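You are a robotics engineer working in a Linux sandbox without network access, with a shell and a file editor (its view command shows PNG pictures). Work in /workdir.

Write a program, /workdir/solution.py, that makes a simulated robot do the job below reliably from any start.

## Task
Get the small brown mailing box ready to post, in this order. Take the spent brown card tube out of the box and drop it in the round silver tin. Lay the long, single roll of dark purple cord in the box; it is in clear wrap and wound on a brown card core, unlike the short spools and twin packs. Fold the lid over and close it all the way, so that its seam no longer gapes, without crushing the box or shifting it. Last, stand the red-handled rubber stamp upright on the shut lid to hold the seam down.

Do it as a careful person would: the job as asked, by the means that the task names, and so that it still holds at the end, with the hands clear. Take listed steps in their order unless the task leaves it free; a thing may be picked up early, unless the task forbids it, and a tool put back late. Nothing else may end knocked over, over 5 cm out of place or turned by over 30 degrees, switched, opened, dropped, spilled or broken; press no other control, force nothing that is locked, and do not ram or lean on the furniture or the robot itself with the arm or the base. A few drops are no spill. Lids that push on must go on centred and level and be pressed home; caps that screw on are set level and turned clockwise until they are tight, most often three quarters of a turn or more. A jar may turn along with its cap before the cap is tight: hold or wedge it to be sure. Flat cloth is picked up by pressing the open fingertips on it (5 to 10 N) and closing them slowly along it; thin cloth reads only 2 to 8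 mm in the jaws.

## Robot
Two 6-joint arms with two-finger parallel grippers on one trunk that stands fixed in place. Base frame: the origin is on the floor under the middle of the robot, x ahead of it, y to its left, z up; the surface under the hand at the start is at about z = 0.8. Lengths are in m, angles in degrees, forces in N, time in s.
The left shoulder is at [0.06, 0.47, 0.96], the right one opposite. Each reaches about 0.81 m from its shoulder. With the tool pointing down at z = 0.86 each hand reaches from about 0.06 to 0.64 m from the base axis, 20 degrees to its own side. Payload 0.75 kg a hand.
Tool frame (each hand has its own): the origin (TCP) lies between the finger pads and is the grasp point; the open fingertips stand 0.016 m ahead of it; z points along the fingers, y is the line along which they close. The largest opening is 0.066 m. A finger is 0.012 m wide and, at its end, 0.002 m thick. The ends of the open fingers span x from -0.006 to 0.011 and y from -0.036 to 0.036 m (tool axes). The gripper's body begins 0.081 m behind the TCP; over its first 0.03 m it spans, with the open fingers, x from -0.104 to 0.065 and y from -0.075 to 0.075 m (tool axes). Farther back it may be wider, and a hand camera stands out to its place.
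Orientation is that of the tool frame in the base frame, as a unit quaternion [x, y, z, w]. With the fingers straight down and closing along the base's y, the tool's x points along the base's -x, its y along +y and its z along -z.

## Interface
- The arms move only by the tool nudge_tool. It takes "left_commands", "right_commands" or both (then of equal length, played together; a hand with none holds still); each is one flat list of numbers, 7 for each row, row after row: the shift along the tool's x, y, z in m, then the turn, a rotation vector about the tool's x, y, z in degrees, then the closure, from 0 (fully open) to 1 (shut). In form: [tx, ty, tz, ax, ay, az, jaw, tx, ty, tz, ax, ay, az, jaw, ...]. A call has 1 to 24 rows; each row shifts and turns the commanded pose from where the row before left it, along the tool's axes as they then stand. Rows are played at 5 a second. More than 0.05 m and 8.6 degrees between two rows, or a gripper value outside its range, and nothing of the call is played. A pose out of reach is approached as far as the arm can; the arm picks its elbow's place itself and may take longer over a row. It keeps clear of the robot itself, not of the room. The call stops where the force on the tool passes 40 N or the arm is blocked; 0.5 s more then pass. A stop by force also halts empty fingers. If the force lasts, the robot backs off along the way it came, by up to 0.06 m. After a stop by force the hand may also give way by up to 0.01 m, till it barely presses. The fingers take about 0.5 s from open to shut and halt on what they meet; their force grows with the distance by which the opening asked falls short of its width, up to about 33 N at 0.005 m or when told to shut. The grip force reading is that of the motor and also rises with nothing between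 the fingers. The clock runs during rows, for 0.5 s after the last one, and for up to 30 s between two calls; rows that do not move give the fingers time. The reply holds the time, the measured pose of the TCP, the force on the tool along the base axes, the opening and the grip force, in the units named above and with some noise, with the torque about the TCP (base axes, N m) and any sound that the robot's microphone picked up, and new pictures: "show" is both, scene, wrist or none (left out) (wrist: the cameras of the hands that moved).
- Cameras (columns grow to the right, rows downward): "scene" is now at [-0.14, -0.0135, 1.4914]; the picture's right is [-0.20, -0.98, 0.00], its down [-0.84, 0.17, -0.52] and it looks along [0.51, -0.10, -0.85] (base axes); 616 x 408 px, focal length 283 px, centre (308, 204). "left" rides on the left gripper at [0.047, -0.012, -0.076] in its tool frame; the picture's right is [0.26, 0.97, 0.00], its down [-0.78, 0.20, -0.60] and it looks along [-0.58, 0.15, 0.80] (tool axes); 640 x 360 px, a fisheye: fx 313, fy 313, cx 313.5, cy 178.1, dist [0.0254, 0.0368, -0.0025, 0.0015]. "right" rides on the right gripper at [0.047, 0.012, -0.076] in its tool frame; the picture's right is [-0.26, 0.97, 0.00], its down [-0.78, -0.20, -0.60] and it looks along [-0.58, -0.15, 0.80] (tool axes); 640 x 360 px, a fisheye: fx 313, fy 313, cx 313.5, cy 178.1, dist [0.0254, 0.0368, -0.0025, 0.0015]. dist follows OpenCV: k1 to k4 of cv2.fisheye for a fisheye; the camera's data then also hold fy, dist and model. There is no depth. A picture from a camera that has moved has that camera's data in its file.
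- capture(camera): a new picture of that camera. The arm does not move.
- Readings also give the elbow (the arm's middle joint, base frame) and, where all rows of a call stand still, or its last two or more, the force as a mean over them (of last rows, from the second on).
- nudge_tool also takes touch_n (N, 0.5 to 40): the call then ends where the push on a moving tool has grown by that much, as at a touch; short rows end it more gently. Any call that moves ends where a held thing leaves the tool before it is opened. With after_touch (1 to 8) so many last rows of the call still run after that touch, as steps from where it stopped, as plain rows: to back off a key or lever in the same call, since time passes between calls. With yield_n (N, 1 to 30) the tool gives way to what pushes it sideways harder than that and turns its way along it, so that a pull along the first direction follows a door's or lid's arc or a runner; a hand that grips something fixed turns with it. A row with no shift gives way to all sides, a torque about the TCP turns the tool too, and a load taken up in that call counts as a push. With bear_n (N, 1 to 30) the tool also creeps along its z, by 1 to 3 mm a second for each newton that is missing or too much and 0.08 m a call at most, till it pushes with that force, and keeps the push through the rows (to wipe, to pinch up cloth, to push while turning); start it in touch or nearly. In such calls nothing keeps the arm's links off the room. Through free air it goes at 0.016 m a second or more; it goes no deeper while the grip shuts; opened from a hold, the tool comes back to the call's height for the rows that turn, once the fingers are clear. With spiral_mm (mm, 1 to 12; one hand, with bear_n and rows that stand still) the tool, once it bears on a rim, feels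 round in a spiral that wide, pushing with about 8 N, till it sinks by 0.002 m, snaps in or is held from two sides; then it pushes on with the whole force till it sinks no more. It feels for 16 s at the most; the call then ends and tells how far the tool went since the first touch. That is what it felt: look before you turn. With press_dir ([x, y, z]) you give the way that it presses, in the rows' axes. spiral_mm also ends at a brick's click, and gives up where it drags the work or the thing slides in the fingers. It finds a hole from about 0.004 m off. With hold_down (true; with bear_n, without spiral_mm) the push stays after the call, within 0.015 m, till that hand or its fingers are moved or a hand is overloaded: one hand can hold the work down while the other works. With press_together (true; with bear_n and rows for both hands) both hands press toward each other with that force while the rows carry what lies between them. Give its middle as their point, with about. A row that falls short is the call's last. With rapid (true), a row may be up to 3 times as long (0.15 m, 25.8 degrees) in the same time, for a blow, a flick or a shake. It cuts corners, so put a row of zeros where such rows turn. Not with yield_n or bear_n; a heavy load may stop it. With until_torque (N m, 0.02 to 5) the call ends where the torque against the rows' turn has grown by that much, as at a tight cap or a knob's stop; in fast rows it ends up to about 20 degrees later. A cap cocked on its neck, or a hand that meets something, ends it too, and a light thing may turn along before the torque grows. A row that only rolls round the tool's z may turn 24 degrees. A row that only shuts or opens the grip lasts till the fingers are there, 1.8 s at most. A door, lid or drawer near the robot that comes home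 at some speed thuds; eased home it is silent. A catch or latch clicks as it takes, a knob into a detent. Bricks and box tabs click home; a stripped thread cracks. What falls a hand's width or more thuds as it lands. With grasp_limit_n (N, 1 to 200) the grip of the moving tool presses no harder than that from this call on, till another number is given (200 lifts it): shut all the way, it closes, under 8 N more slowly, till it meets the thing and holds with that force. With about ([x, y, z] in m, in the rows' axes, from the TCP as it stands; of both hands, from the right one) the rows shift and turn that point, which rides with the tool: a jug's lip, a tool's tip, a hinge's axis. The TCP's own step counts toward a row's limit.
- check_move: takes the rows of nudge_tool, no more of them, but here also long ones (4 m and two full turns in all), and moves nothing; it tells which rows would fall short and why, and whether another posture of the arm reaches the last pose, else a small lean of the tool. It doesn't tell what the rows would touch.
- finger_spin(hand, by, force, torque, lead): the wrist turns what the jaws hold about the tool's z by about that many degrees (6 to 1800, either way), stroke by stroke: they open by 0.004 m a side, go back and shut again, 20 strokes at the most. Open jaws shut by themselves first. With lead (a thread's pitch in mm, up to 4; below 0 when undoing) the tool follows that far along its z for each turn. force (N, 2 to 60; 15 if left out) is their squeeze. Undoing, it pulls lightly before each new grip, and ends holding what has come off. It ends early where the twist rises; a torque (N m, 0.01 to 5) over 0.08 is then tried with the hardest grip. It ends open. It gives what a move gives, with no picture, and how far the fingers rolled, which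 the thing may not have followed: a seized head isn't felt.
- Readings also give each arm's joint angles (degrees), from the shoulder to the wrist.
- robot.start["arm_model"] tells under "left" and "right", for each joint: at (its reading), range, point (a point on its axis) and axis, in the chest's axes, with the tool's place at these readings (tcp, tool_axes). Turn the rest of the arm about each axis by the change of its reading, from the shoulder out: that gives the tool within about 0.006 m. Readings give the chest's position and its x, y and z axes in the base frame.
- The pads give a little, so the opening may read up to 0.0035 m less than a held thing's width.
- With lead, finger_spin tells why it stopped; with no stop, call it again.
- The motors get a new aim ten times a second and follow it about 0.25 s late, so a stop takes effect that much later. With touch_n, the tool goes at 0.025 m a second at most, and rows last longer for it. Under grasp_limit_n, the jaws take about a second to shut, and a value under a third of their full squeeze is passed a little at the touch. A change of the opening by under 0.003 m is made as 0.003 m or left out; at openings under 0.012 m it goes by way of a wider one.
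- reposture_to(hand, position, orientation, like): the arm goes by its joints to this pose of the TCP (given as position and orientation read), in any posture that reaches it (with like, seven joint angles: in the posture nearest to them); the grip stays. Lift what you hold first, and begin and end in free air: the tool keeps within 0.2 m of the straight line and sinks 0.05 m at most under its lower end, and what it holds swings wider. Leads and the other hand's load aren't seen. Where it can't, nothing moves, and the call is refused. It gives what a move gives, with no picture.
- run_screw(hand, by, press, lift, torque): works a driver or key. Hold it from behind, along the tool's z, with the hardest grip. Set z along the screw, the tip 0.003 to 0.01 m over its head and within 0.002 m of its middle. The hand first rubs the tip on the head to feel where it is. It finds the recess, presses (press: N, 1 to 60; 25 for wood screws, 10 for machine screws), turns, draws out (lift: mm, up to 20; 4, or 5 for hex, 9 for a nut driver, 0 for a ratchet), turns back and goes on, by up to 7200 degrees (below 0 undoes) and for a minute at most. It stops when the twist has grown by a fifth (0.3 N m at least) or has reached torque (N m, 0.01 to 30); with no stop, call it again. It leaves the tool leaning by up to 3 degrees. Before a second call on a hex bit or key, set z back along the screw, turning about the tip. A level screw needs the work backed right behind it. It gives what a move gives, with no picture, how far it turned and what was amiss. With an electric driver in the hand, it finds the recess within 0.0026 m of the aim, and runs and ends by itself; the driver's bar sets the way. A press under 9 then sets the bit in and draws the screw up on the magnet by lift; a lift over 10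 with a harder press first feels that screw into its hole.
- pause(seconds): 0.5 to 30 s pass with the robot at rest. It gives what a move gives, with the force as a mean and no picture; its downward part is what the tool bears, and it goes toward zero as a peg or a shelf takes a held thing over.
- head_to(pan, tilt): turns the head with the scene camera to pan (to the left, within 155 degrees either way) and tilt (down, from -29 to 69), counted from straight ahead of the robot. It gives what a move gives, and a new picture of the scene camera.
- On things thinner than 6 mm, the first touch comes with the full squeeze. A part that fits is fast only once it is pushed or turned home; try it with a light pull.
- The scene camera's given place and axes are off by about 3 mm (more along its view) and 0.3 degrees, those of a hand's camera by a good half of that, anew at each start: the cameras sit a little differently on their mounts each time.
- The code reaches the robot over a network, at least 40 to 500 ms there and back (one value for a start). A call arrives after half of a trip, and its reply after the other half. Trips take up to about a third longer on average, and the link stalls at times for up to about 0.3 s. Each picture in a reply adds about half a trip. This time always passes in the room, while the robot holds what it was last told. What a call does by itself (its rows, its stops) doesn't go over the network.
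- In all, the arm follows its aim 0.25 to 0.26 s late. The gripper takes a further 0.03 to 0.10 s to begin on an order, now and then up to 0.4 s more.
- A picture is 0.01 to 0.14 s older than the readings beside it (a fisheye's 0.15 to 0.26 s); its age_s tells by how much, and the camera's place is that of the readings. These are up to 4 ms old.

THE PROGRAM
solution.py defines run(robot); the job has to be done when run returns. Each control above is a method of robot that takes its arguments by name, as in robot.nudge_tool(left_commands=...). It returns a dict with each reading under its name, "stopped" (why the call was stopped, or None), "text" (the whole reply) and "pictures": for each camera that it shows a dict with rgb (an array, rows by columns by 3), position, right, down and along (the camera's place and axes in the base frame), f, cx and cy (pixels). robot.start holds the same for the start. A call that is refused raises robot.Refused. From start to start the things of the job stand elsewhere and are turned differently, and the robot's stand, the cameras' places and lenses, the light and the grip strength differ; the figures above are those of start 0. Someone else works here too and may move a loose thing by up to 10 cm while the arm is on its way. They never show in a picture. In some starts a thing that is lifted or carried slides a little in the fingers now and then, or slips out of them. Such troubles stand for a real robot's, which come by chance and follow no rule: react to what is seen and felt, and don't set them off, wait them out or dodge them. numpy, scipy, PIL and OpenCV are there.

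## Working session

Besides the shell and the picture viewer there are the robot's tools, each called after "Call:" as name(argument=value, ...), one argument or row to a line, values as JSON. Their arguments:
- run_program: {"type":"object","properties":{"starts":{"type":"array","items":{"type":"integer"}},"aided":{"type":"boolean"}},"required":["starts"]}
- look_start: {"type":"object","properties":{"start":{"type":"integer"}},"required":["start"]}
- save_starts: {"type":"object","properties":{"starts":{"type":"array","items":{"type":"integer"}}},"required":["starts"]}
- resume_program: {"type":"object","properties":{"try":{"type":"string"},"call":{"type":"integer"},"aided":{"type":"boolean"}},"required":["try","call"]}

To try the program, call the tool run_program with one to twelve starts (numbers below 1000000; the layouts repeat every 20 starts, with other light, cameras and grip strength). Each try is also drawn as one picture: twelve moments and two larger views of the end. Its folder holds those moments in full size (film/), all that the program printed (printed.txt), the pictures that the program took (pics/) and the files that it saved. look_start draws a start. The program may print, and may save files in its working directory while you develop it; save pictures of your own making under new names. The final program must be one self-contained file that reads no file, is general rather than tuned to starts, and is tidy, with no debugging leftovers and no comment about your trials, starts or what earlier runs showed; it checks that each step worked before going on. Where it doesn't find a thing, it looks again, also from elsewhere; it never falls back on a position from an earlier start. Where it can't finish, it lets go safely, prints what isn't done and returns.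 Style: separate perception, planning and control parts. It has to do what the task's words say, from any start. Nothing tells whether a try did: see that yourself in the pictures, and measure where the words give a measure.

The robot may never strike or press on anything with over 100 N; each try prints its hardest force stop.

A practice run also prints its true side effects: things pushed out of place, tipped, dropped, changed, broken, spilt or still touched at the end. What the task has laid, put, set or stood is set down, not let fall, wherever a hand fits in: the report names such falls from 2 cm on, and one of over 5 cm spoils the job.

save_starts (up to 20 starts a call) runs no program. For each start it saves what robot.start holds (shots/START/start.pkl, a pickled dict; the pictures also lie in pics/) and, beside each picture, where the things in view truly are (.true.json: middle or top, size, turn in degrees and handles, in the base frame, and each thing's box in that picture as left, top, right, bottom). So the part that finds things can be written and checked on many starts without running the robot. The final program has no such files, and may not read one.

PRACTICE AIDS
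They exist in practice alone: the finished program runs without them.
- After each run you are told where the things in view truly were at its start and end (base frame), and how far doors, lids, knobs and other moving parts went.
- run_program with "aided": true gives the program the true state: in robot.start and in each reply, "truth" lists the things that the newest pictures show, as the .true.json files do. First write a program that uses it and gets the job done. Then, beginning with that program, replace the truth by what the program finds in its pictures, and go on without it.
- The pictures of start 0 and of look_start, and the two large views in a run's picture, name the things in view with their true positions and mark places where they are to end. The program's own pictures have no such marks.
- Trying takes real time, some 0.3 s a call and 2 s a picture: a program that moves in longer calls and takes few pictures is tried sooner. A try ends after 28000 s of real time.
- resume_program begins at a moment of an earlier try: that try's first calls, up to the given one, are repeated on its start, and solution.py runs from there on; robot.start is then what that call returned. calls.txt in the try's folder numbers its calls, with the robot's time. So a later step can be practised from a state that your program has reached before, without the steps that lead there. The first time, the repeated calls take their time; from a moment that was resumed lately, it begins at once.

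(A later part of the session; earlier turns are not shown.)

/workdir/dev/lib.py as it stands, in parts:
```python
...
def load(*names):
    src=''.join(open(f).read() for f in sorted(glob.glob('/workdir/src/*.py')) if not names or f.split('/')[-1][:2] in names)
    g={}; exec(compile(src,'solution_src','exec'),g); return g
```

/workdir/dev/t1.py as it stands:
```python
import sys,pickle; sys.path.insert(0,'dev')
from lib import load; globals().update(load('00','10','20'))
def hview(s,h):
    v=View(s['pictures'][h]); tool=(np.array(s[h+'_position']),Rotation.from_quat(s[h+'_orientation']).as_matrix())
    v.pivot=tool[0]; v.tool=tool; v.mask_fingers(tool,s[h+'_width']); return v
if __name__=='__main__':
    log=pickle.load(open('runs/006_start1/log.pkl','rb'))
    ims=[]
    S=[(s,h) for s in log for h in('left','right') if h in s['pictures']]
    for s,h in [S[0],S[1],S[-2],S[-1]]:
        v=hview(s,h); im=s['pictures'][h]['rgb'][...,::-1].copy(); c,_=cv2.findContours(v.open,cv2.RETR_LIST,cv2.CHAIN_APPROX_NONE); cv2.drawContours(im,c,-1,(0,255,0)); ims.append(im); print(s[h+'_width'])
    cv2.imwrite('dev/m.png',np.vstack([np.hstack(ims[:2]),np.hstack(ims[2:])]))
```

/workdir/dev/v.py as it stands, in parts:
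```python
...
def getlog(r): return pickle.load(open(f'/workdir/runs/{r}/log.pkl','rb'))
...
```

```bash
cd /workdir; cat src/20_see.py
```

```text
# ======================================================================== perception

BLADE = np.array([[x, y, z] for x, thick, z in ((-0.002, 0.002, 0.017), (0.007, 0.002, 0.017),
                                                (-0.012, 0.022, -0.06), (0.023, 0.022, -0.04)) for y in (0, thick)])
ROOT = cuboid((-0.006, 0.028), (0, 0.023), (-0.08, -0.046))


def finger_points(width, count=5):
    """Points all over each convex piece of the two fingers, in the tool frame."""
    pieces = [np.concatenate([np.linspace(a, b, count) for a, b in itertools.combinations(corners, 2)])
              for corners in (BLADE, ROOT)]
    return [(piece + [0, width / 2, 0]) * [1, sign, 1] for piece in pieces for sign in (1, -1)]


class View:
    """A picture of the scene camera.

    error (a rotation vector and a shift) has to be added to the camera's given pose; spread
    tells how far off each of its numbers may be.
    """

    def __init__(self, picture):
        self.colour = cv2.GaussianBlur(picture["rgb"].astype(np.float32), (0, 0), 0.7)
        self.logs = np.log(self.colour + 8)
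        self.axes = Rotation.from_matrix(np.array([picture[k] for k in ("right", "down", "along")]).T).as_matrix()
        self.position = np.array(picture["position"], float)
        self.focal, self.centre = picture["f"], np.array([picture["cx"], picture["cy"]]) - 0.5
        self.fisheye = picture.get("dist")
        self.error, self.spread = np.zeros(6), np.zeros(6)
        self.open = np.zeros(self.logs.shape[:2], np.uint8)
        self.open[3:-3, 3:-3] = 1

    def camera(self, error=None):
        error = self.error if error is None else error
        return self.position + error[3:], rotation(error[:3]) @ self.axes

    def project(self, points, error=None):
        position, axes = self.camera(error)
        local = (points - position) @ axes
        if self.fisheye is None:
            return self.centre + self.focal * local[..., :2] / local[..., 2:]
        radius = np.linalg.norm(local[..., :2], axis=-1, keepdims=True) + 1e-12
        angle = np.arctan2(radius, local[..., 2:])
        bend = 1 + sum(k * np.minimum(angle, 1.5) ** (2 * i + 2) for i, k in enumerate(self.fisheye))
        return self.centre + self.focal * angle * bend * local[..., :2] / radius

    def hide(self, points, margin):
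        """Leave out the part of the picture that a convex body covers."""
        hull = cv2.convexHull(np.round(self.project(points)).clip(-5000, 5000).astype(np.int32))
        cv2.fillConvexPoly(self.open, hull, 0)
        cv2.polylines(self.open, [hull], True, 0, 2 * margin)

    def sample(self, image, pixels, border=cv2.BORDER_REPLICATE):
        """The image's values at an array of pixel places."""
        flat = pixels.reshape(-1, pixels.shape[-2], 2).astype(np.float32)
        return cv2.remap(image, flat, None, cv2.INTER_LINEAR, borderMode=border).reshape(
            pixels.shape[:-1] + image.shape[2:])

    def sees(self, pixels):
        return self.sample(self.open, pixels, cv2.BORDER_CONSTANT) > 0


class HandView(View):
    """A picture of a hand's camera; its error is what has to be added to the six joint readings."""

    def __init__(self, picture, kinematics, reading, offsets, width):
        super().__init__(picture)
        self.kinematics, self.joints = kinematics, kinematics.joints(reading)
        self.mount = (self.position - reading[0]) @ reading[1], reading[1].T @ self.axes
        self.error = offsets.copy()
        for points in finger_points(width):
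            self.hide(placed(self.tool(), points), 9)

    def tool(self, error=None):
        return self.kinematics.pose(self.joints + (self.error if error is None else error))

    def camera(self, error=None):
        tool = self.tool(error)
        return placed(tool, self.mount[0]), tool[1] @ self.mount[1]


class Outline:
    """Points along a thing's outline in a view, each tied to two corners of its shape."""

    def __init__(self, view, thing, spacing=3.0):
        self.thing = thing
        eye, axes = view.camera()
        corners = thing.corners()
        ahead = unit(unit(np.concatenate(corners) - eye).mean(0))
        across = unit(np.cross(ahead, axes[:, 1]))
        frame = np.array([across, np.cross(ahead, across), ahead]).T

        def flatten(points):
            local = (points - eye) @ frame
            return local[:, :2] / np.maximum(local[:, 2:], 1e-3) * view.focal

        flats = [flatten(points) for points in corners]
        hulls = [cv2.convexHull(flat.astype(np.float32), returnPoints=False).ravel() for flat in flats]
        first, second, share, parts, offset = [], [], [], [], 0
        for index, (part, points, hull) in enumerate(zip(thing.PARTS, corners, hulls)):
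            a, b = hull, np.roll(hull, -1)
            pixels = view.project(points)
            ends = np.r_[0, np.cumsum(np.linalg.norm(pixels[b] - pixels[a], axis=1) + 1e-6)]
            places = np.arange(0.5, ends[-1] / spacing) * spacing
            edge = np.searchsorted(ends, places) - 1
            a, b, along = a[edge], b[edge], (places - ends[edge]) / np.diff(ends)[edge]
            outward = unit(flats[index][b] - flats[index][a])[:, ::-1] * [1, -1]
            flat = flatten(points[a] + along[:, None] * (points[b] - points[a])) + 2 * outward
            shown = np.ones(len(a), bool)
            for other in part.hidden_by:
                ring = flats[other][hulls[other]].astype(np.float32)
                shown &= [cv2.pointPolygonTest(ring, (float(x), float(y)), False) < 0 for x, y in flat]
            first += list(offset + a[shown])
            second += list(offset + b[shown])
            share += list(along[shown])
            parts += [index] * shown.sum()
            offset += len(points)
        self.first, self.second, self.share = np.array(first), np.array(second), np.array(share)[:, None]
        self.parts = np.array(parts)
        self.tones = np.array([part.tone for part in thing.PARTS])[self.parts]
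        self.pixels = view.project(self.points())
        tangents = unit(view.project(self.points(slide=0.01)) - self.pixels)
        self.normals = tangents[:, ::-1] * [1, -1]

    def points(self, state=None, slide=0.0):
        corners = np.concatenate(self.thing.corners(state))
        return corners[self.first] + (self.share + slide) * (corners[self.second] - corners[self.first])

    def steps(self, view, shifts, gap):
        """The fall of the tone across the outline, for each shift of it in the picture."""
        pixels = self.pixels + shifts[:, None]
        inner, outer = pixels - gap * self.normals, pixels + gap * self.normals
        falls = ((view.sample(view.logs, inner) - view.sample(view.logs, outer)) * self.tones).sum(-1)
        return np.clip(falls, -0.3, 1) * (view.sees(inner) & view.sees(outer))

    def find_edges(self, view, reach):
        """For each point: how far out along its normal the picture has the edge, and how clearly."""
        offsets = np.arange(-reach - 3, reach + 3.01, 0.5)
        pixels = self.pixels[:, None] + offsets[:, None] * self.normals[:, None]
        tone = np.einsum("nkc,nc->nk", view.sample(view.logs, pixels), self.tones)
        shown = view.sees(pixels)
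        falls = ((tone[:, :-6] - tone[:, 6:]) * (shown[:, :-6] & shown[:, 6:]))[:, 3:-3]
        best = (np.sqrt(falls.clip(0)) * np.exp(-0.5 * (offsets[6:-6] / (reach + 1)) ** 2)).argmax(1)
        rows = np.arange(len(best))[:, None]
        colour = view.sample(view.colour, pixels)[rows, best[:, None] + np.arange(2, 11)]
        slopes = np.einsum("nkc,nc->nk", np.diff(colour, axis=1), colour[:, -1] - colour[:, 0]).clip(0) ** 2
        middle = (slopes * np.arange(-1.75, 2, 0.5)).sum(1) / (slopes.sum(1) + 1e-9)
        return offsets[best + 6] + middle, falls[rows[:, 0], best].clip(0, 1)


def softened(gaps, softness):
    """Residuals whose squares add up to the Cauchy loss, so that stray edges count for little."""
    return np.sign(gaps) * softness * np.sqrt(np.log1p((gaps / softness) ** 2))


def adjust(view, matches, priors, softness):
    """Move the things and the camera so that the outlines meet their targets in the picture."""
    owners = [(view.error, view.spread)] + [(m[0].thing.state, m[0].thing.spread) for m in matches]
    spreads = np.concatenate([spread for _, spread in owners])
    free = spreads > 0
    cuts = np.cumsum([len(spread) for _, spread in owners])[:-1]

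    def unpack(numbers):
        values = priors.copy()
        values[free] += numbers * spreads[free]
        return np.split(values, cuts)

    def misfit(numbers):
        error, *states = unpack(numbers)
        gaps = [weights * softened(((view.project(outline.points(state), error) - targets)
                                    * outline.normals).sum(1), softness)
                for (outline, targets, weights), state in zip(matches, states)]
        return np.concatenate(gaps + [numbers])

    now = (np.concatenate([value for value, _ in owners]) - priors)[free] / spreads[free]
    for (value, _), new in zip(owners, unpack(least_squares(misfit, now, max_nfev=12).x)):
        value[:] = new


def grid(reach, step):
    """Offsets on a square grid, up to reach from its middle."""
    line = np.arange(-(reach // step), reach // step + 1) * step
    points = np.array(list(itertools.product(line, line)), float)
    return points[np.linalg.norm(points, axis=1) <= reach + step / 2]


def priors_of(view, things):
    return np.concatenate([view.error] + [thing.state for thing in things])


def slide_onto(view, thing, reach, priors):
    """Slide the thing's outline to where the picture shows it best; returns how well it does there."""
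    outline = Outline(view, thing, 6.0)
    step = max(1.0, reach / 12)
    shifts = grid(reach, step)
    scores = outline.steps(view, shifts, 1 + step).mean(1)
    targets = outline.pixels + shifts[scores.argmax()]
    adjust(view, [(outline, targets, np.full(len(targets), 0.3))], priors, 10.0)
    return scores.max()


def refine(view, things, priors, reaches=(8, 5, 3, 2)):
    """Fit the things' outlines to the edges near them; returns the share of each that has an edge."""
    for reach in reaches:
        matches = []
        for thing in things:
            outline = Outline(view, thing)
            offsets, clearness = outline.find_edges(view, reach)
            weights = 2.5 * clearness * (clearness > 0.15) / np.sqrt(max(clearness.sum(), 20) / 20)
            matches.append((outline, outline.pixels + offsets[:, None] * outline.normals, weights))
        adjust(view, matches, priors, reach / 4)
    return [support(view, thing) for thing in things]


def support(view, thing):
    outline = Outline(view, thing)
    shown = view.sees(outline.pixels)
    offsets, clearness = outline.find_edges(view, 2)
    return ((clearness > 0.25) & (abs(offsets) < 1.5) & shown).sum() / max(shown.sum(), 0.35 * len(shown))
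```

```bash
cd /workdir; cat src/40_plan.py src/50_control.py
```

```text
# ======================================================================== planning


class Kinematics:
    """An arm as waist, shoulder, elbow and a wrist whose three axes meet."""

    FLANGE = np.array([[0.0, 0.0, 1.0], [0.0, 1.0, 0.0], [-1.0, 0.0, 0.0]])
    LOW, HIGH = np.array([-150, -150, 26, -120, 12, -160]), np.array([150, -14, 150, 120, 118, 160])

    def __init__(self, start, side):
        model = start["arm_model"][side]
        shoulder, elbow, wrist = np.array(model["point"])[[1, 3, 5]]
        self.shoulder = shoulder + start["chest position"]
        self.upper, self.fore = np.linalg.norm(elbow - shoulder), np.linalg.norm(wrist - elbow)
        self.hand = np.linalg.norm(model["tcp"] - wrist)

    def joints(self, pose):
        a, b = self.upper, self.fore
        span = pose[0] - self.hand * pose[1][:, 2] - self.shoulder
        far = np.clip(np.linalg.norm(span), 0.05, a + b - 0.001)
        waist = np.arctan2(span[1], span[0])
        rise = np.arctan2(span[2], np.hypot(*span[:2])) + np.arccos((a * a + far * far - b * b) / (2 * a * far))
        arm = np.degrees([waist, -rise, np.arccos((far * far - a * a - b * b) / (2 * a * b))])
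        wrist = turn("ZY", [arm[0], arm[1] + arm[2]]).T @ pose[1] @ self.FLANGE.T
        return np.r_[arm, np.degrees([np.arctan2(wrist[1, 0], -wrist[2, 0]), np.arccos(wrist[0, 0].clip(-1, 1)),
                                      np.arctan2(wrist[0, 1], wrist[0, 2])])]

    def pose(self, joints):
        upper = turn("ZY", joints[:2])
        fore = upper @ rotation([0, joints[2], 0])
        axes = fore @ turn("XYX", joints[3:]) @ self.FLANGE
        return self.shoulder + self.upper * upper[:, 0] + self.fore * fore[:, 0] + self.hand * axes[:, 2], axes

    def room(self, pose):
        """How many degrees the joint nearest to the end of its easy range has left."""
        joints = self.joints(pose)
        return min((joints - self.LOW).min(), (self.HIGH - joints).min())

    def sweep(self, start, end, step):
        """Poses on the way that the joints take from start to end, each kept in its easy range."""
        first, last = self.joints(start), self.joints(end).clip(self.LOW, self.HIGH)
        count = max(len(between(start, end, step, 7)), int(abs(last - first).max() / 6))
        return [self.pose(joints) for joints in np.linspace(first, last, count + 1)[1:]]


def edge_points(corners, count):
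    return np.concatenate([np.linspace(a, b, count) for a, b in itertools.combinations(corners, 2)])


BODY = np.concatenate([edge_points(cuboid((-0.028, 0.028), (-0.075, 0.075), (-0.111, -0.081)), 9),
                       edge_points(cuboid((-0.104, 0), (-0.028, 0.028), (-0.111, -0.081)), 6),
                       edge_points(cuboid((0.028, 0.065), (-0.034, 0.034), (-0.111, -0.07)), 4),
                       lathe([(0.045, -z) for z in np.arange(0.12, 0.26, 0.02)], 12)])


def hand_points(width, load=()):
    """Points all over the hand and over what it holds, in the tool frame."""
    return np.concatenate([*finger_points(width), BODY, np.reshape(load, (-1, 3))])


def clearance(pose, points, blocks):
    """The least distance of the tool's points from the table and the blocks."""
    world = placed(pose, points)
    least = world[:, 2].min() - TABLE
    for (position, axes), low, high in blocks:
        local = (world - position) @ axes
        beyond = np.maximum(low - local, local - high)
        least = min(least, (np.linalg.norm(beyond.clip(0), axis=1) + beyond.max(1).clip(None, 0)).min())
    return least


def route(kinematics, start, goal, points, blocks, step, margin=0.02):
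    """The lowest way up, across and down whose level part keeps the margin; else the clearest."""
    options = []
    ends = min(clearance(pose, points, blocks) for pose in (start, goal))
    for height in min(start[0][2], goal[0][2]) + np.arange(0, 0.24, 0.02):
        up, over = (kinematics.sweep(pose, moved(pose, UP * max(height - pose[0][2], 0)), 1)[-1]
                    for pose in (start, goal))
        across = kinematics.sweep(up, over, step)
        poses = between(start, up, step, 7) + across + between(over, goal, step, 7)
        least = min(clearance(pose, points, blocks) for pose in kinematics.sweep(up, over, 0.012))
        if least >= min(margin, ends - 0.002):
            return poses
        options.append((least, poses))
    return max(options, key=lambda option: option[0])[1]


# ======================================================================== control


class Arm:
    """One arm, moved by the true pose of its tool.

    Each joint has to be led by its PLAY in the way that it moves; sag is what it falls short by
    beyond that, and offsets are what the pictures show its reading to be off by.
    """

    PLAY = np.array([0.2, 0.7, 0.55, 0.2, 0.2, 0.25])
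    OPEN = 0.066

    def __init__(self, robot, side):
        self.robot, self.side, self.reply = robot, side, robot.start
        self.kinematics = Kinematics(robot.start, side)
        self.offsets, self.sag, self.way = np.zeros(6), np.zeros(6), np.zeros(6)
        self.aim = self.kinematics.joints(self.reading())
        self.jaw = float(np.clip(1 - self.read("width") / self.OPEN, 0, 1))

    def read(self, name):
        return np.array(self.reply[f"{self.side}_{name}"])

    def reading(self):
        return self.read("position"), Rotation.from_quat(self.read("orientation")).as_matrix()

    def joints(self):
        return self.kinematics.joints(self.reading()) + self.offsets

    def pose(self):
        return self.kinematics.pose(self.joints())

    def follow(self, poses, rest=0, free=True, show="none", **options):
        """Play the poses, a row each, then rest rows; returns whether nothing stopped them."""
        joints, aim, rows = self.joints(), self.kinematics.pose(self.aim), []
        for pose in poses:
            goal = self.kinematics.joints(pose)
            self.way = np.clip(self.way + (goal - joints) / 0.15, -1, 1)
            joints, self.aim = goal, goal - self.offsets + self.sag + self.PLAY * self.way
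            for position, axes in between(aim, self.kinematics.pose(self.aim), 0.049, 8.4):
                rows.append([*(position - aim[0]) @ aim[1], *rotation_vector(aim[1].T @ axes), self.jaw])
                aim = position, axes
        rows += [[0] * 6 + [self.jaw]] * rest
        for first in range(0, len(rows), 24):
            commands = {f"{self.side}_commands": np.ravel(rows[first:first + 24]).astype(float).tolist()}
            self.reply = self.robot.nudge_tool(**commands, show=show if first + 24 >= len(rows) else "none", **options)
            if self.reply["stopped"]:
                self.aim = self.kinematics.joints(self.reading())
                self.way[:], self.sag[:] = 0, 0
                return False
        if free and poses:
            self.sag = np.clip(self.sag + 0.7 * (joints - self.joints()), -2, 2)
        return True

    def go(self, pose, step=0.01, **options):
        return self.follow(between(self.pose(), pose, step, 4), **options)

    def grip(self, width, rest=1, **options):
        self.jaw = float(np.clip(1 - width / self.OPEN, 0, 1))
        self.follow([], rest, **options)
        return float(self.read("width"))

    def look(self):
        self.follow([], 1, show="wrist")
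        return HandView(self.reply["pictures"][self.side], self.kinematics, self.reading(), self.offsets,
                        self.read("width"))
```

```bash
cd /workdir; for f in dev/mk.sh dev/common.py dev/truth.py dev/rec.py dev/v.py dev/shape.py dev/exp6.py dev/exp7.py; do echo "#### $f"; cat $f; done; ls runs shots/0
```

```text
#### dev/mk.sh
#!/bin/bash
# usage: mk.sh extra files...  -> solution.py from src + extras + recorder
cd /workdir; cat src/[0-5]*.py dev/truth.py "$@" dev/rec.py > solution.py; python3 -m py_compile solution.py && wc -l solution.py
#### dev/common.py
def tr(s, *names):
    for t in s.get('truth', []):
        if t['name'] in names and 'centre' in t: print('  truth', t['name'], t['centre'], t.get('yaw'), t.get('tilt'), t.get('now'))
def calib(A, things):
    v = A.look(); best = None
    for roll in range(-8, 9, 4):
        v.error = np.r_[0., 0, 0, 0, 0, roll]; v.spread = np.array([1.5, 1.5, 2, 2, 2, 2.])
        sc = slide_onto(v, things[0], 36, priors_of(v, things[:1]))
        if best is None or sc > best[0]: best = (sc, v.error.copy())
    v.error = best[1]; pr = priors_of(v, things); pr[:6] = 0; v.spread = np.array([1.5, 1.5, 2, 2, 2, 4.])
    refine(v, things[:1], pr[:13], (10, 8, 5)); q = refine(v, things, pr)
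    A.offsets = v.error.copy(); print(' calib', A.side, A.offsets.round(1), np.round(q, 2))
def st(A, goal, tag=''):
    p, R = A.pose(); print(A.side, tag, p.round(4), 'err', ((p - goal[0]) * 1e3).round(1), 'room %.0f' % A.kinematics.room(goal), 'F', A.read('force'), 'w', A.read('width'), A.read('finger_force'), A.reply['stopped'] or '', [l for l in A.reply['text'].splitlines() if 'sound' in l.lower() or 'hear' in l.lower()])
def blocks(T, *skip): return [b for k, t in T.items() if k not in skip for b in t.blocks()]
def travel(A, goal, T, load=(), skip=()):
    A.follow(route(A.kinematics, A.pose(), goal, hand_points(A.read('width'), load), blocks(T, *skip), 0.03)); st(A, goal, 'travel')
def go(A, goal, **kw):
    A.go(goal, **kw); st(A, goal, 'go')
def best(A, p, atts, pts, bl):
    o = []
    for a in atts:
        g = (p, attitude(*a))
        if min(A.kinematics.room(g), A.kinematics.room(moved(g, UP * .05))) > 0: o.append((min(clearance(g, pts, bl), .012) - abs(a[2]) * 1.5e-4 - abs(a[1] - 10) * 3e-5, a, g))
    c, a, g = max(o, key=lambda x: x[0]); print(' best', a, round(clearance(g, pts, bl), 4)); return g
P = lambda *a: np.array(a, float)
def model(robot):
    print(' arm_model' , 'arm_model' in robot.start)
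#### dev/truth.py
def truths(s, old=None):
    T={t['name']:t for t in s.get('truth',[]) if 'size' in t and 'centre' in t}; o=dict(old or {})
    l=[t for t in s.get('truth',[]) if t['name']=='mailing box lid']
    if l:
        p=l[0]['pivot']; a=l[0]['axis']; yaw=np.degrees(np.arctan2(a[0],-a[1]))
        if 'kraft mailing box' in T: yaw=T['kraft mailing box']['yaw']-90
        c=np.array(p)-turn('Z',[yaw])@Box.HINGE
        o['box']=Box([c[0],c[1],.8],turn('Z',[yaw]),l[0]['now'])
    if 'spent card core' in T: t=T['spent card core']; o['tube']=Tube(t['centre'],turn('ZY',[t['yaw']+90,t['tilt']]))
    if 'scrap tin' in T: o['tin']=Tin([*T['scrap tin']['centre'][:2],.8])
    if 'rubber stamp' in T: t=T['rubber stamp']; o['stamp']=Stamp([*t['centre'][:2],t['foot_top_z'][0]],turn('Z',[t['yaw']+90]))
    if 'wrapped purple cone' in T: t=T['wrapped purple cone']; o['roll']=Roll(t['centre'],turn('ZY',[t['yaw']+90,90]))
    for t in o.values(): t.spread[:]=0
    return o
#### dev/rec.py


class _Recorder:
    def __init__(self, robot):
        self._r = robot; self.start = robot.start; self.Refused = robot.Refused; self.log = []
        self._add('start', {}, robot.start)
    def _add(self, name, kw, s):
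        d = {k: v for k, v in s.items() if k not in ('pictures',)}
        d['pictures'] = {c: dict(p) for c, p in s.get('pictures', {}).items()}
        d['call'] = (name, kw); self.log.append(d)
    def __getattr__(self, name):
        f = getattr(self._r, name)
        def g(**kw):
            s = f(**kw); self._add(name, kw, s); return s
        return g
_run = run
def run(robot):
    import pickle, traceback
    np.set_printoptions(suppress=True, linewidth=200)
    r = _Recorder(robot); globals()['REC'] = r
    import io, contextlib
    buf = io.StringIO(); tb = None
    with contextlib.redirect_stdout(buf):
        try: _run(r)
        except Exception: tb = traceback.format_exc()
    open('out.txt', 'w').write(buf.getvalue() + (tb or ''))
    print('\n'.join(l[:200] for l in buf.getvalue().splitlines() if not l.startswith(('left', 'right', ' ', '#')))[-900:])
    if tb: print(tb[-500:])
    pickle.dump(r.log, open('log.pkl', 'wb'))
#### dev/v.py
import sys,pickle,time; sys.path.insert(0,'/workdir/dev')
from lib import load; globals().update(load()); exec(open('/workdir/dev/truth.py').read())
np.set_printoptions(suppress=True,linewidth=200)
def reading(s,h): return np.array(s[h+'_position']),Rotation.from_quat(s[h+'_orientation']).as_matrix()
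def hview(log,s,h,offsets=np.zeros(6)):
    v=HandView(s['pictures'][h],Kinematics(log[0],h),reading(s,h),np.array(offsets,float),s[h+'_width']); v.rgb=s['pictures'][h]['rgb']; return v
def draw(v,things,z=1.5,pts=(),text=''):
    im=cv2.resize(v.rgb[...,::-1],None,fx=z,fy=z,interpolation=cv2.INTER_CUBIC)
    dot=lambda q,c,r=3: cv2.circle(im,tuple(np.round(((q.clip(-999,9999)+.5)*z-.5)*4).astype(int)),r,c,-1,cv2.LINE_AA,2)
    for t in things:
        o=Outline(v,t,2 if v.fisheye is None else 4); sh=v.sees(o.pixels)
        for q,s_ in zip(o.pixels,sh): dot(q,(0,255,0) if s_ else (0,0,255))
    for p in pts: dot(v.project(np.array(p)),(0,255,255),10)
    cv2.putText(im,text,(4,16),0,.55,(0,255,255),2)
    return im
def sheet(ims,c,f='/workdir/dev/m.png'):
    ims=list(ims); h=max(i.shape[0] for i in ims); w=max(i.shape[1] for i in ims)
    ims=[cv2.copyMakeBorder(i,0,h-i.shape[0],0,w-i.shape[1],0) for i in ims]
    while len(ims)%c: ims.append(ims[0]*0)
    cv2.imwrite(f,np.vstack([np.hstack(ims[i:i+c]) for i in range(0,len(ims),c)]))
def getlog(r): return pickle.load(open(f'/workdir/runs/{r}/log.pkl','rb'))
def calib(v,things,reach=36):
    best=None
    for roll in range(-8,9,4):
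        v.error=np.r_[0.,0,0,0,0,roll]; v.spread=np.array([1.5,1.5,2,2,2,2.])
        sc=slide_onto(v,things[0],reach,priors_of(v,things[:1]))
        if best is None or sc>best[0]: best=(sc,v.error.copy())
    v.error=best[1]; pr=priors_of(v,things); pr[:6]=0; v.spread=np.array([1.5,1.5,2,2,2,4.])
    refine(v,things[:1],pr[:13],(10,8,5)); return refine(v,things,pr)
#### dev/shape.py
from v import *
def fit_shape(items, build, p0, sp, rounds=(5,3,2,2), verbose=True):
    """items: (view, things, prior error, spread). build(p) sets the classes' PARTS."""
    p=np.array(p0,float); sp=np.array(sp,float); n=len(p)
    for reach in rounds:
        build(p); M=[]
        for v,things,_,_ in items:
            m=[]
            for t in things:
                o=Outline(v,t); off,c=o.find_edges(v,reach); m.append((o,o.pixels+off[:,None]*o.normals,c*(c>.15)))
            M.append(m)
        for it in range(2):
            H=np.eye(n); g=(p-p0)/sp; parts=[]; tot=0; cnt=0
            res=lambda v,m,e: np.concatenate([((v.project(o.points(),e)-t)*o.normals).sum(1) for o,t,w in m])
            build(p); R0=[res(v,m,v.error) for (v,*_),m in zip(items,M)]
            JE=[np.array([(res(v,m,v.error+d)-r)/.01 for d in np.diag(s)*.01]).T for (v,_,_,s),m,r in zip(items,M,R0)]
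            JP=[[] for _ in items]
            for k in range(n):
                build(p+np.eye(n)[k]*sp*.01)
                for j,((v,*_),m,r) in enumerate(zip(items,M,R0)): JP[j].append((res(v,m,v.error)-r)/.01)
            for (v,_,e0,s),m,r,A,B in zip(items,M,R0,JE,JP):
                B=np.array(B).T; w=np.concatenate([x[2] for x in m])**2/(1+(r/(reach/4))**2)
                Hee=A.T@(w[:,None]*A)+np.eye(6); Hep=A.T@(w[:,None]*B); ge=A.T@(w*r)+(v.error-e0)/s
                H+=B.T@(w[:,None]*B)-Hep.T@np.linalg.solve(Hee,Hep); g+=B.T@(w*r)-Hep.T@np.linalg.solve(Hee,ge); parts.append((Hee,Hep,ge)); tot+=(w*r*r).sum(); cnt+=w.sum()
            d=-np.linalg.solve(H,g); p+=d*sp
            for (v,_,_,s),(Hee,Hep,ge) in zip(items,parts): v.error=v.error-s*np.linalg.solve(Hee,ge+Hep@d)
        if verbose: print(reach,'rms %.2f'%np.sqrt(tot/cnt),(p*1e3).round(1))
    print('sd',(np.sqrt(np.diag(np.linalg.inv(H)))*sp*1e3).round(2))
    build(p); return p
#### dev/exp6.py
def run(robot):
    model(robot)
    L, R = Arm(robot, 'left'), Arm(robot, 'right'); T = truths(robot.head_to(pan=0, tilt=52)); T.pop('tube', 0); B = T['box']; b = B.state[:3] * [1, 1, 0]
    travel(L, (b + [0.01, 0.12, 0.95], attitude(-90, 20)), T); calib(L, [B])
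    L.grip(0, grasp_limit_n=5)
    g = (b + [-0.02, 0.15, 0.84], attitude(-55, 25)); travel(L, g, T); tipz = placed(g, finger_points(0)[0])[:, 2].min() - g[0][2]
    for d in (0.008, 0.0, -0.006, -0.012, -0.02):
        go(L, (np.r_[g[0][:2], 0.8 - tipz + d], g[1]), step=0.004, free=d > 0.005, rest=1); print('tip', d, round(L.pose()[0][2] + tipz - 0.8, 4), L.read('force'))
    go(L, g)
    A = attitude(-40, 25); tip = A @ P(0.004, 0, 0.018)
    def at(angle, r=0.088, above=0.002):
        s = B.state.copy(); s[4] = angle
        return placed(B.lid(s), P(r, 0, above)) - tip, A
    travel(L, at(132), T); ang = 132
    for to in (105, 85, 60, 35, 15, 6, 0):
        L.follow([at(a) for a in np.linspace(ang, to, 2 + int(abs(to - ang) / 5))[1:]], rest=1, free=False, show='both'); ang = to; st(L, at(to), 'lid %d' % to); tr(L.reply, 'mailing box lid', 'kraft mailing box')
    go(L, at(0, above=0.03), rest=2, show='both'); tr(L.reply, 'mailing box lid', 'kraft mailing box')
    for d in (-0.004, -0.012):
        go(L, at(0, above=d), step=0.005, rest=2, free=False, show='scene'); tr(L.reply, 'mailing box lid', 'kraft mailing box'); print(' ', L.reply['text'].splitlines()[0])
        go(L, at(0, above=0.04), rest=2, show='scene'); tr(L.reply, 'mailing box lid', 'kraft mailing box')
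    L.grip(0.066); travel(L, (b + [0.03, 0.12, 0.93], attitude(-90, 20)), T); L.look(); robot.pause(seconds=10); L.look(); tr(L.reply, 'mailing box lid', 'kraft mailing box')
    travel(L, (P(0.22, 0.45, 1.05), attitude(0)), T)
#### dev/exp7.py
def bear(A, n, rows, tag):
    d = A.reading()[1].T @ -UP
    A.follow([], rest=rows, bear_n=n, press_dir=d.tolist()); st(A, A.pose(), tag); print('  ', [l for l in A.reply['text'].splitlines() if not l.startswith(('left', 'right', 'chest', 'head'))])
    A.aim = A.kinematics.joints(A.reading())
def run(robot):
    L, R = Arm(robot, 'left'), Arm(robot, 'right'); T = truths(robot.head_to(pan=0, tilt=52)); T.pop('tube', 0); B = T['box']; b = B.state[:3] * [1, 1, 0]
    travel(R, (b + [0.01, -0.12, 0.95], attitude(90, 20)), T); calib(R, [B])
    c = T['stamp'].state[:3]
    for yaw, lean, d in ((50, 10, .1), (50, 35, .1), (90, 35, .08), (10, 30, .08), (120, 25, .1), (70, 55, .08), (-20, 15, .1)):
        Q = attitude(yaw, lean); g = (c + UP * .045 - Q @ P(-0.025, 0, d), Q)
        if R.kinematics.room(g) > 0: travel(R, g, T); R.look()
    c2 = T['tin'].state[:3]
    for yaw, lean, d in ((30, 10, .11), (30, 30, .11), (70, 20, .11)):
        Q = attitude(yaw, lean); g = (c2 + UP * .04 - Q @ P(-0.035, 0, d), Q); travel(R, g, T); R.look()
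    for k in range(2):
        T = truths(robot.head_to(pan=0, tilt=52), T); T.pop('tube', 0); c = T['stamp'].state[:3]; yaw = np.degrees(np.arctan2(*T['stamp'].pose()[1][1::-1, 0])); yaw = (yaw + 20) % 180 - 20
        g = (c + UP * .063, attitude(70, 35)); travel(R, moved(g, -g[1][:, 2] * .06), T); go(R, moved(g, -g[1][:, 2] * .04), rest=1, show='wrist'); tr(R.reply, 'rubber stamp')
        if np.linalg.norm(truths(R.reply, T)['stamp'].state[:2] - c[:2]) < .003: break
    go(R, g, step=0.006, rest=1, show='wrist'); R.grip(0, grasp_limit_n=20, rest=2, show='wrist'); st(R, g, 'grip'); tr(R.reply, 'rubber stamp')
    go(R, moved(g, UP * .07), rest=1, show='wrist'); tr(R.reply, 'rubber stamp')
    g = (placed(B.lid(), P(0.07, 0, 0.064)), attitude(60, 35)); travel(R, moved(g, UP * .03), T, load=P(0.038, 0, 0.054), skip=['stamp']); go(R, moved(g, UP * .015), rest=1, show='both'); tr(R.reply, 'rubber stamp')
    go(R, moved(g, UP * .006), step=.004, rest=1, show='wrist'); tr(R.reply, 'rubber stamp')
    bear(R, 1, 5, 'bear1'); R.look(); st(R, g); tr(R.reply, 'rubber stamp', 'mailing box lid')
    bear(R, 3, 5, 'bear3'); R.look(); st(R, g); tr(R.reply, 'rubber stamp', 'mailing box lid')
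    R.grip(0.05, rest=2); st(R, g); g = R.pose(); go(R, moved(g, -g[1][:, 2] * .06), rest=1, show='both'); tr(R.reply, 'rubber stamp', 'mailing box lid', 'kraft mailing box'); R.grip(0.066)
    travel(R, (b + [0.01, -0.13, 0.97], attitude(90, 25)), T); R.look()
    travel(R, (P(0.22, -0.45, 1.05), attitude(0)), T); robot.head_to(pan=0, tilt=52)
runs:
002_start1
003_start0
004_start0
005_start0
005_start1
005_start15
005_start2
005_start5
006_start0
006_start1
006_start2
006_start5
007_start0
008_start0
008_start5
009_start0
010_start0

shots/0:
pics
start.pkl
```

```bash
cd /workdir; cat dev/exp5.py dev/lib.py dev/mont.py; ls shots/0/pics; python3 -c "
import json
d=json.load(open('shots/0/pics/000_scene.true.json'))
for t in (d if isinstance(d,list) else d.get('things',d)): print(t)
"
```

```text
def tr(s, *names):
    for t in s.get('truth', []):
        if t['name'] in names and 'centre' in t: print('  truth', t['name'], t['centre'], t.get('yaw'), t.get('tilt'), t.get('now'))
def calib(A, things):
    v = A.look(); best = None
    for roll in range(-8, 9, 4):
        v.error = np.r_[0., 0, 0, 0, 0, roll]; v.spread = np.array([1.5, 1.5, 2, 2, 2, 2.])
        sc = slide_onto(v, things[0], 36, priors_of(v, things[:1]))
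        if best is None or sc > best[0]: best = (sc, v.error.copy())
    v.error = best[1]; pr = priors_of(v, things); pr[:6] = 0; v.spread = np.array([1.5, 1.5, 2, 2, 2, 4.])
    refine(v, things[:1], pr[:11], (10, 8, 5)); q = refine(v, things, pr)
    A.offsets = v.error.copy(); print(' calib', A.side, A.offsets.round(1), np.round(q, 2))
def st(A, goal, tag=''):
    p, R = A.pose(); print(A.side, tag, p.round(4), 'err', ((p - goal[0]) * 1e3).round(1), 'room %.0f' % A.kinematics.room(goal), 'F', A.read('force'), 'w', A.read('width'), A.read('finger_force'), A.reply['stopped'] or '', [l for l in A.reply['text'].splitlines() if 'sound' in l.lower() or 'hear' in l.lower()])
def blocks(T, *skip): return [b for k, t in T.items() if k not in skip for b in t.blocks()]
def travel(A, goal, T, load=(), skip=()):
    A.follow(route(A.kinematics, A.pose(), goal, hand_points(A.read('width'), load), blocks(T, *skip), 0.03)); st(A, goal, 'travel')
def go(A, goal, **kw):
    A.go(goal, **kw); st(A, goal, 'go')
def best(A, p, atts, pts, bl):
    o = []
    for a in atts:
        g = (p, attitude(*a))
        if min(A.kinematics.room(g), A.kinematics.room(moved(g, UP * .05))) > 0: o.append((min(clearance(g, pts, bl), .012) - abs(a[2]) * 1.5e-4 - abs(a[1] - 10) * 3e-5, a, g))
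    c, a, g = max(o, key=lambda x: x[0]); print(' best', a, round(clearance(g, pts, bl), 4)); return g
def touch(A, p, att, T):
    A.grip(0, grasp_limit_n=5); g = (p + [0, 0, 0.04], att); travel(A, g, T); go(A, moved(g, -UP * .01), step=0.005)
    A.go(moved(g, -UP * .035), step=0.004, touch_n=3, free=False); tip = placed(A.pose(), finger_points(0)[0])[:, 2].min(); st(A, g, 'touch'); print('touch', A.side, round(tip - p[2], 4), A.reply['stopped'])
    A.follow([], rest=3); st(A, g, 'after')
    go(A, g); A.grip(0.066, grasp_limit_n=200)
def run(robot):
    L, R = Arm(robot, 'left'), Arm(robot, 'right'); T = truths(robot.start); P = lambda *a: np.array(a, float)
    travel(L, (P(0.22, 0.45, 1.05), attitude(0)), T); b = T['box'].state[:3] * [1, 1, 0]
    travel(R, (b + [0.02, -0.12, 0.95], attitude(90, 20)), T); calib(R, [T['box']])
    for k in range(3):
        T = truths(R.reply, T); p = T['tube'].state[:3] + [0, 0, 0.012]
        g = best(R, p, itertools.product(range(50, 140, 10), range(6, 50, 8), (-8, 0, 8, 16)), hand_points(0.038), blocks(T, 'tube')); R.grip(0.038)
        travel(R, moved(g, -g[1][:, 2] * 0.055), T); go(R, moved(g, -g[1][:, 2] * 0.035), rest=1, show='wrist'); tr(R.reply, 'spent card core')
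        if np.linalg.norm(truths(R.reply, T)['tube'].state[:2] - p[:2]) < .003: break
    go(R, g, step=0.006, rest=1, show='wrist')
    R.grip(0, grasp_limit_n=5, rest=2, show='wrist'); st(R, g, 'grip')
    go(R, moved(g, UP * 0.06), rest=1, show='wrist'); tr(R.reply, 'spent card core')
    t = T['tin'].state[:3]; h = int(np.degrees(np.arctan2(t[1] + .47, t[0] - .06))); g = best(R, t + [0, 0, 0.05], itertools.product([h], range(10, 50, 5), [0]), hand_points(0.035), blocks(T, 'tube'))
    travel(R, moved(g, UP * 0.06), T, lathe([(.012, .04)]), skip=['tube']); go(R, moved(g, UP * 0.05), rest=1, show='both'); tr(R.reply, 'spent card core', 'scrap tin'); go(R, g, rest=1, show='wrist'); tr(R.reply, 'spent card core')
    R.grip(0.035, rest=2); st(R, g, 'open'); go(R, moved(g, UP * 0.05), rest=1, show='both'); tr(R.reply, 'spent card core', 'scrap tin'); R.grip(0.066, grasp_limit_n=200); del T['tube']
    travel(R, (b + [0.02, -0.12, 0.95], attitude(90, 20)), T); calib(R, [T['box']])
    touch(R, b + [0.01, 0, 0.804], attitude(95, 25 + b[1] * 100, 8), T)
    travel(R, (P(0.22, -0.45, 1.05), attitude(0)), T)
    travel(L, (b + [0.02, 0.12, 0.95], attitude(-90, 20)), T); calib(L, [T['box']])
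    touch(L, b + [0.01, 0, 0.804], attitude(-95, 20, -8), T)
    g = (T['roll'].state[:3] + [0, 0, 0.006], attitude(0, 20))
    travel(L, moved(g, P(-0.09, 0, 0.12)), T); L.look()
    for k in range(2):
        T = truths(L.reply, T); T.pop('tube', 0); g = (T['roll'].state[:3] + [0, 0, 0.006], attitude(T['roll'].state[3], 20))
        travel(L, moved(g, -g[1][:, 2] * 0.06), T); go(L, moved(g, -g[1][:, 2] * 0.035), rest=1, show='wrist'); tr(L.reply, 'wrapped purple cone')
        if np.linalg.norm(truths(L.reply, T)['roll'].state[:2] - g[0][:2]) < .003: break
    go(L, g, step=0.006, rest=1)
    L.grip(0, grasp_limit_n=12, rest=2); st(L, g, 'grip'); go(L, moved(g, UP * 0.06), rest=1, show='wrist'); tr(L.reply, 'wrapped purple cone')
    g = (b + [0.008, 0, 0.828], attitude(-90, 20, -8)); print(' clear', clearance(g, hand_points(0.05), T['box'].blocks()))
    travel(L, moved(g, UP * 0.06), T, cuboid((-.054, .054), (-.02, .02), (-.02, .03)), skip=['roll']); go(L, moved(g, UP * 0.05), rest=1, show='both'); tr(L.reply, 'wrapped purple cone'); go(L, g, step=0.006, rest=1, show='wrist'); tr(L.reply, 'wrapped purple cone')
    L.grip(0.052, rest=2); go(L, moved(g, UP * 0.06), rest=1, show='both'); tr(L.reply, 'wrapped purple cone', 'kraft mailing box'); L.grip(0.066, grasp_limit_n=200)
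    travel(L, (b + [0.02, 0.12, 0.95], attitude(-90, 20)), T); calib(L, [T['box']])
    travel(L, (P(0.22, 0.45, 1.05), attitude(0)), T)
import glob
def load(*names):
    src=''.join(open(f).read() for f in sorted(glob.glob('/workdir/src/*.py')) if not names or f.split('/')[-1][:2] in names)
    g={}; exec(compile(src,'solution_src','exec'),g); return g
import sys,cv2,numpy as np
def mont(files,cols,scale=1,crop=None,label=True):
    ims=[]
    for f in files:
        im=cv2.imread(f)
        if crop: im=im[crop[1]:crop[3],crop[0]:crop[2]]
        im=cv2.resize(im,None,fx=scale,fy=scale,interpolation=cv2.INTER_CUBIC if scale>1 else cv2.INTER_AREA)
        if label: cv2.putText(im,'/'.join(f.split('/')[-3:]).replace('pics/',''),(3,14),0,0.45,(0,255,255),1)
        ims.append(im)
    h=max(i.shape[0] for i in ims); w=max(i.shape[1] for i in ims)
    ims=[cv2.copyMakeBorder(i,0,h-i.shape[0],0,w-i.shape[1],0) for i in ims]
    while len(ims)%cols: ims.append(np.zeros_like(ims[0]))
    return np.vstack([np.hstack(ims[i:i+cols]) for i in range(0,len(ims),cols)])
if __name__=='__main__':
    import argparse
    a=argparse.ArgumentParser(); a.add_argument('out'); a.add_argument('files',nargs='+'); a.add_argument('-c',type=int,default=2); a.add_argument('-s',type=float,default=1); a.add_argument('--crop',type=int,nargs=4)
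    a=a.parse_args()
    cv2.imwrite(a.out,mont(a.files,a.c,a.s,a.crop))
000_left.json
000_left.png
000_left.true.json
000_right.json
000_right.png
000_right.true.json
000_scene.json
000_scene.png
000_scene.true.json
{'name': 'spent card core', 'centre': [0.39, 0.0, 0.825], 'size': [0.023, 0.023, 0.042], 'yaw': -90.0, 'tilt': 0, 'foot_top_z': [0.804, 0.846]}
{'name': 'scrap tin', 'top': [0.449, -0.274, 0.804], 'size': [0.049, 0.049], 'yaw': -103.0}
{'name': 'wrapped purple cone', 'centre': [0.444, 0.176, 0.815], 'size': [0.046, 0.033, 0.108], 'yaw': -90.0, 'tilt': 91, 'foot_top_z': [0.798, 0.833], 'box': [201, 157, 218, 188]}
{'name': 'mailing box', 'top': [0.39, 0.0, 0.804], 'size': [0.134, 0.098], 'yaw': 90.0}
{'name': 'mailing box lid', 'centre': [0.318, 0.0, 0.901], 'handles': [[0.31, 0.0, 0.946]], 'moves': 'turns', 'axis': [0.0, -1.0, 0.0], 'pivot': [0.338, 0.0, 0.843], 'now': 110.0, 'shut_open': [0.0, 115.0], 'box': [237, 160, 294, 187]}
{'name': 'rubber stamp', 'centre': [0.276, -0.201, 0.839], 'size': [0.062, 0.03, 0.078], 'yaw': -111.0, 'tilt': 0, 'foot_top_z': [0.8, 0.878], 'handles': [[0.276, -0.201, 0.86]], 'box': [331, 179, 354, 202]}
{'name': 'mailing box top', 'top': [0.314, 0.0, 0.905], 'size': [0.12, 0.07], 'yaw': 90.0}
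{'name': 'kraft mailing box', 'centre': [0.39, 0.0, 0.821], 'size': [0.14, 0.104, 0.042], 'yaw': 90.0, 'tilt': 0, 'foot_top_z': [0.8, 0.842], 'box': [241, 152, 294, 195]}
{'name': 'scrap tin', 'centre': [0.449, -0.274, 0.825], 'size': [0.072, 0.072, 0.05], 'yaw': -103.0, 'tilt': 0, 'foot_top_z': [0.8, 0.85], 'box': [339, 130, 364, 158]}
{'name': 'bench scale tare button', 'centre': [0.544, -0.255, 0.819], 'handles': [[0.544, -0.255, 0.821]], 'moves': 'slides', 'axis': [0.0, 0.0, -1.0], 'now': -0.0, 'shut_open': [0.0, 0.002]}
{'name': 'whale-fall blue cord spool', 'centre': [0.603, 0.089, 0.922], 'size': [0.029, 0.029, 0.044], 'yaw': -90.0, 'tilt': 40, 'foot_top_z': [0.895, 0.948]}
{'name': 'prussian blue cord spool', 'centre': [0.603, 0.118, 0.922], 'size': [0.029, 0.029, 0.044], 'yaw': -90.0, 'tilt': 40, 'foot_top_z': [0.895, 0.948]}
{'name': 'jade blue cord spool', 'centre': [0.603, 0.059, 0.922], 'size': [0.029, 0.029, 0.044], 'yaw': -90.0, 'tilt': 40, 'foot_top_z': [0.895, 0.948]}
{'name': 'iceland blue cord spool', 'centre': [0.603, 0.148, 0.922], 'size': [0.029, 0.029, 0.044], 'yaw': -90.0, 'tilt': 40, 'foot_top_z': [0.895, 0.948]}
{'name': 'navy twin pack', 'centre': [0.562, -0.06, 0.814], 'size': [0.029, 0.029, 0.089], 'yaw': -93.0, 'tilt': 90, 'foot_top_z': [0.8, 0.829], 'box': [273, 118, 287, 145]}
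{'name': 'kraft sample tray', 'centre': [0.62, 0.08, 0.944], 'size': [0.173, 0.105, 0.038], 'yaw': -90.0, 'tilt': 50, 'foot_top_z': [0.892, 0.997], 'box': [208, 69, 258, 108]}
```

View /workdir/start0/pics/000_scene.png

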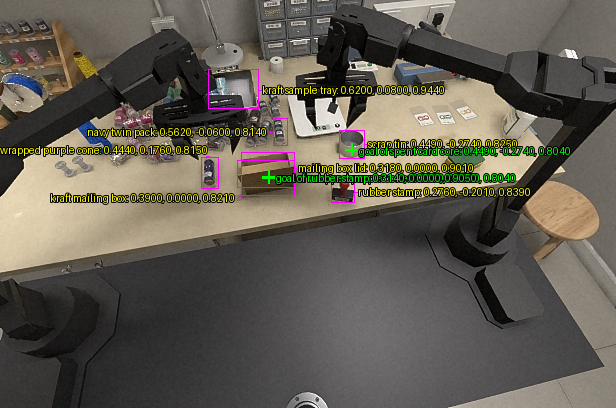

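```bash
cd /workdir/dev; cat > ls.py <<'E'
from v import *
for r in sys.argv[1:]:
    log=getlog(r); o=[]
    for i,s in enumerate(log):
        for c in s['pictures']:
            if c=='scene': o.append(f'{i}S')
            else: o.append(f"{i}{c[0].upper()}({','.join('%d'%(x*100) for x in s[c+'_position'])})" if c+'_position' in s else f'{i}{c}')
    print(r,' '.join(o))
E
python3 ls.py 006_start0 007_start0 008_start0 008_start5 009_start0 010_start0; cat t3.py | head -50
```

```text
006_start0 0S 0R(31,-16,106) 0L(27,8,106) 3S 5R(41,-11,96) 6R(40,-10,92) 7R(41,-12,91) 8R(42,-12,94) 9R(38,-13,94) 10R(43,-10,99) 11R(43,-10,95) 12R(41,-5,100) 13R(40,-10,92) 16R(24,-23,95) 19R(25,-22,90) 22R(41,-29,95) 26L(41,11,96) 27L(40,10,92) 28L(40,11,91) 29L(42,11,94) 30L(38,13,94) 31L(43,11,99) 32L(43,10,95) 33L(40,5,100) 34L(40,10,92) 36L(41,17,93) 37L(42,17,87) 38L(43,19,86) 39L(42,23,94) 40L(42,24,95)
007_start0 0S 0R(31,-16,106) 0L(27,8,106) 3R(40,-12,94) 6R(39,-1,84) 7R(39,0,83) 8R(39,0,82) 9S 9R(39,0,86) 11S 11R(45,-28,89) 12S 12R(45,-27,84) 14S 14R(41,-28,88) 18L(40,11,94) 20L(39,17,90) 22L(45,17,82) 23L(45,17,81) 24S 24L(45,17,87) 26S 26L(41,0,87) 27S 27L(42,0,85) 29S 29L(39,2,87) 32L(41,11,94)
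008_start0 0S 0R(31,-16,106) 0L(27,8,106) 3R(40,-12,94) 6R(39,-1,86) 7R(38,0,83) 8R(38,0,83) 9R(39,0,88) 11S 11R(44,-27,90) 12R(45,-27,85) 14S 14R(45,-27,89) 17R(41,-12,95) 27L(40,11,94) 36L(35,17,94) 38L(43,17,86) 41L(51,19,85) 44L(50,19,87) 46S 46L(40,0,88) 47L(40,0,83) 49S 49L(40,0,88) 52L(41,12,95)
008_start5 0S 0R(27,-7,106) 0L(29,19,113) 3R(41,-1,95) 6R(40,7,86) 7R(39,9,84) 8R(39,9,83) 9R(39,9,88) 11S 11R(41,-9,90) 12R(41,-9,85) 14S 14R(41,-9,89) 17R(41,-2,95) 27L(40,21,94) 36L(34,25,95) 38L(42,25,86) 41L(43,24,88) 43S 43L(37,7,89) 44L(38,6,85) 46S 46L(37,7,88) 49L(39,19,96)
009_start0 1S 3L(41,12,94) 13S 13L(33,0,95) 14S 14L(36,0,95) 15S 15L(40,0,94) 16S 16L(43,0,92) 17S 17L(44,0,89) 18S 18L(44,0,87) 19S 19L(44,0,86) 20S 20L(44,0,88) 21S 22S 23S 24S 27L(44,11,93) 29L(44,11,93)
010_start0 1S 3R(42,-12,94) 5R(24,-23,93) 7R(22,-26,91) 9R(27,-26,89) 12R(21,-21,89) 15R(30,-25,92) 18R(22,-18,93) 20R(40,-30,94) 22R(37,-31,91) 24R(42,-34,92) 25S 27R(26,-22,89) 28R(27,-20,86) 29R(27,-19,86) 30R(27,-19,92) 32S 32R(43,0,91) 33R(43,0,90) 35R(43,0,90) 37R(43,0,90) 39S 39R(41,-3,93) 42R(42,-13,96) 44S
import sys,pickle,time; sys.path.insert(0,'dev')
from t1 import *
from ctl0 import Kinematics
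np.set_printoptions(suppress=True,linewidth=200)
def truths(s):
    T={t['name']:t for t in s['truth'] if 'size' in t and 'centre' in t}; o={}
    l=[t for t in s['truth'] if t['name']=='mailing box lid'][0]
    c=T['kraft mailing box']['centre']; o['box']=Box(c[0],c[1],.8,T['kraft mailing box']['yaw']-90,l['now'])
    o['tube']=Tube(*T['spent card core']['centre']); o['tin']=Tin(*T['scrap tin']['centre'][:2])
    t=T['rubber stamp']; o['stamp']=Stamp(*t['centre'][:2],.8,t['yaw']+90)
    t=T['wrapped purple cone']; o['roll']=Roll(*t['centre'],t['yaw']+90,90)
    for t in o.values(): t.spread[:]=0
    return o
def draw(v,things,rgb,z=2):
    im=cv2.resize(rgb[...,::-1],None,fx=z,fy=z,interpolation=cv2.INTER_CUBIC)
    for t in things:
        o=Outline(v,t,4); sh=v.sees(o.pixels)
        for q,s_ in zip(o.pixels,sh): cv2.circle(im,tuple(np.round(((q+.5)*z-.5)*4).astype(int)),3,(0,255,0) if s_ else (0,0,255),-1,cv2.LINE_AA,2)
    return im
def calib(v,things):
    best=None
    for roll in range(-8,9,4):
        v.error=np.r_[v.tool[1][:,2]*roll,0,0,0]; v.spread=np.array([3,3,3,.005,.005,.005]); pr=priors_of(v,things[:1])
        sc=slide_onto(v,things[0],36,pr)
        if best is None or sc>best[0]: best=(sc,v.error.copy())
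    v.error=best[1]; pr=priors_of(v,things); pr[:6]=0; v.spread=np.array([4,4,4,.01,.01,.01])
    refine(v,things[:1],pr[:11],(10,8,5)); return refine(v,things,pr)
if __name__=='__main__':
  ims=[]
  for run in sys.argv[1:]:
    log=pickle.load(open(run+'/log.pkl','rb')); T=truths(log[0]); c=T['box'].state
    for h in('right','left'):
        K=Kinematics(log[0],h); rows=[]
        V=[s for s in log[1:] if h in s['pictures'] and abs(s[h+'_position'][1]-c[1])<.135 and s[h+'_position'][2]>.905 and s[h+'_position'][0]>.38][:9]
        for s in V:
            v=hview(s,h); t0=time.time(); q=calib(v,[T['box'],T['tube']]); 
            rows.append((K.joints(*v.tool),v.tool,v.error.copy(),q,time.time()-t0)); ims.append(draw(v,T.values(),s['pictures'][h]['rgb']))
        A=[];b=[]
        good=[r for r in rows if min(r[3])>.6]
        for q,(tcp,Rt),x,*_ in good:
            A.append(np.array([np.r_[Rotation.from_matrix(K.pose(q+e)[1]@Rt.T).as_rotvec(degrees=True),K.pose(q+e)[0]-tcp] for e in np.eye(6)*.01]).T/.01); b.append(x)
        w=np.tile([2,2,2,500,500,500],len(good)); A=np.vstack(A); b=np.concatenate(b)
        o=np.linalg.lstsq(A*w[:,None],b*w,rcond=None)[0]; r=(b-A@o).reshape(-1,6)
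        print(run,h,len(good),len(rows),'offsets',o.round(1),'rms',r[:,:3].std(0).round(2),(1e3*np.sqrt((r[:,3:]**2).mean(0))).round(1))
        if run in sys.argv[1:3]:
          for q,_,x,sup,dt in rows: print('   ',q.round(0),'rot',x[:3].round(1),'tcp',(x[3:]*1e3).round(1),np.round(sup,2),round(dt,1))
  pickle.dump(ims,open('dev/D.pkl','wb'))
```

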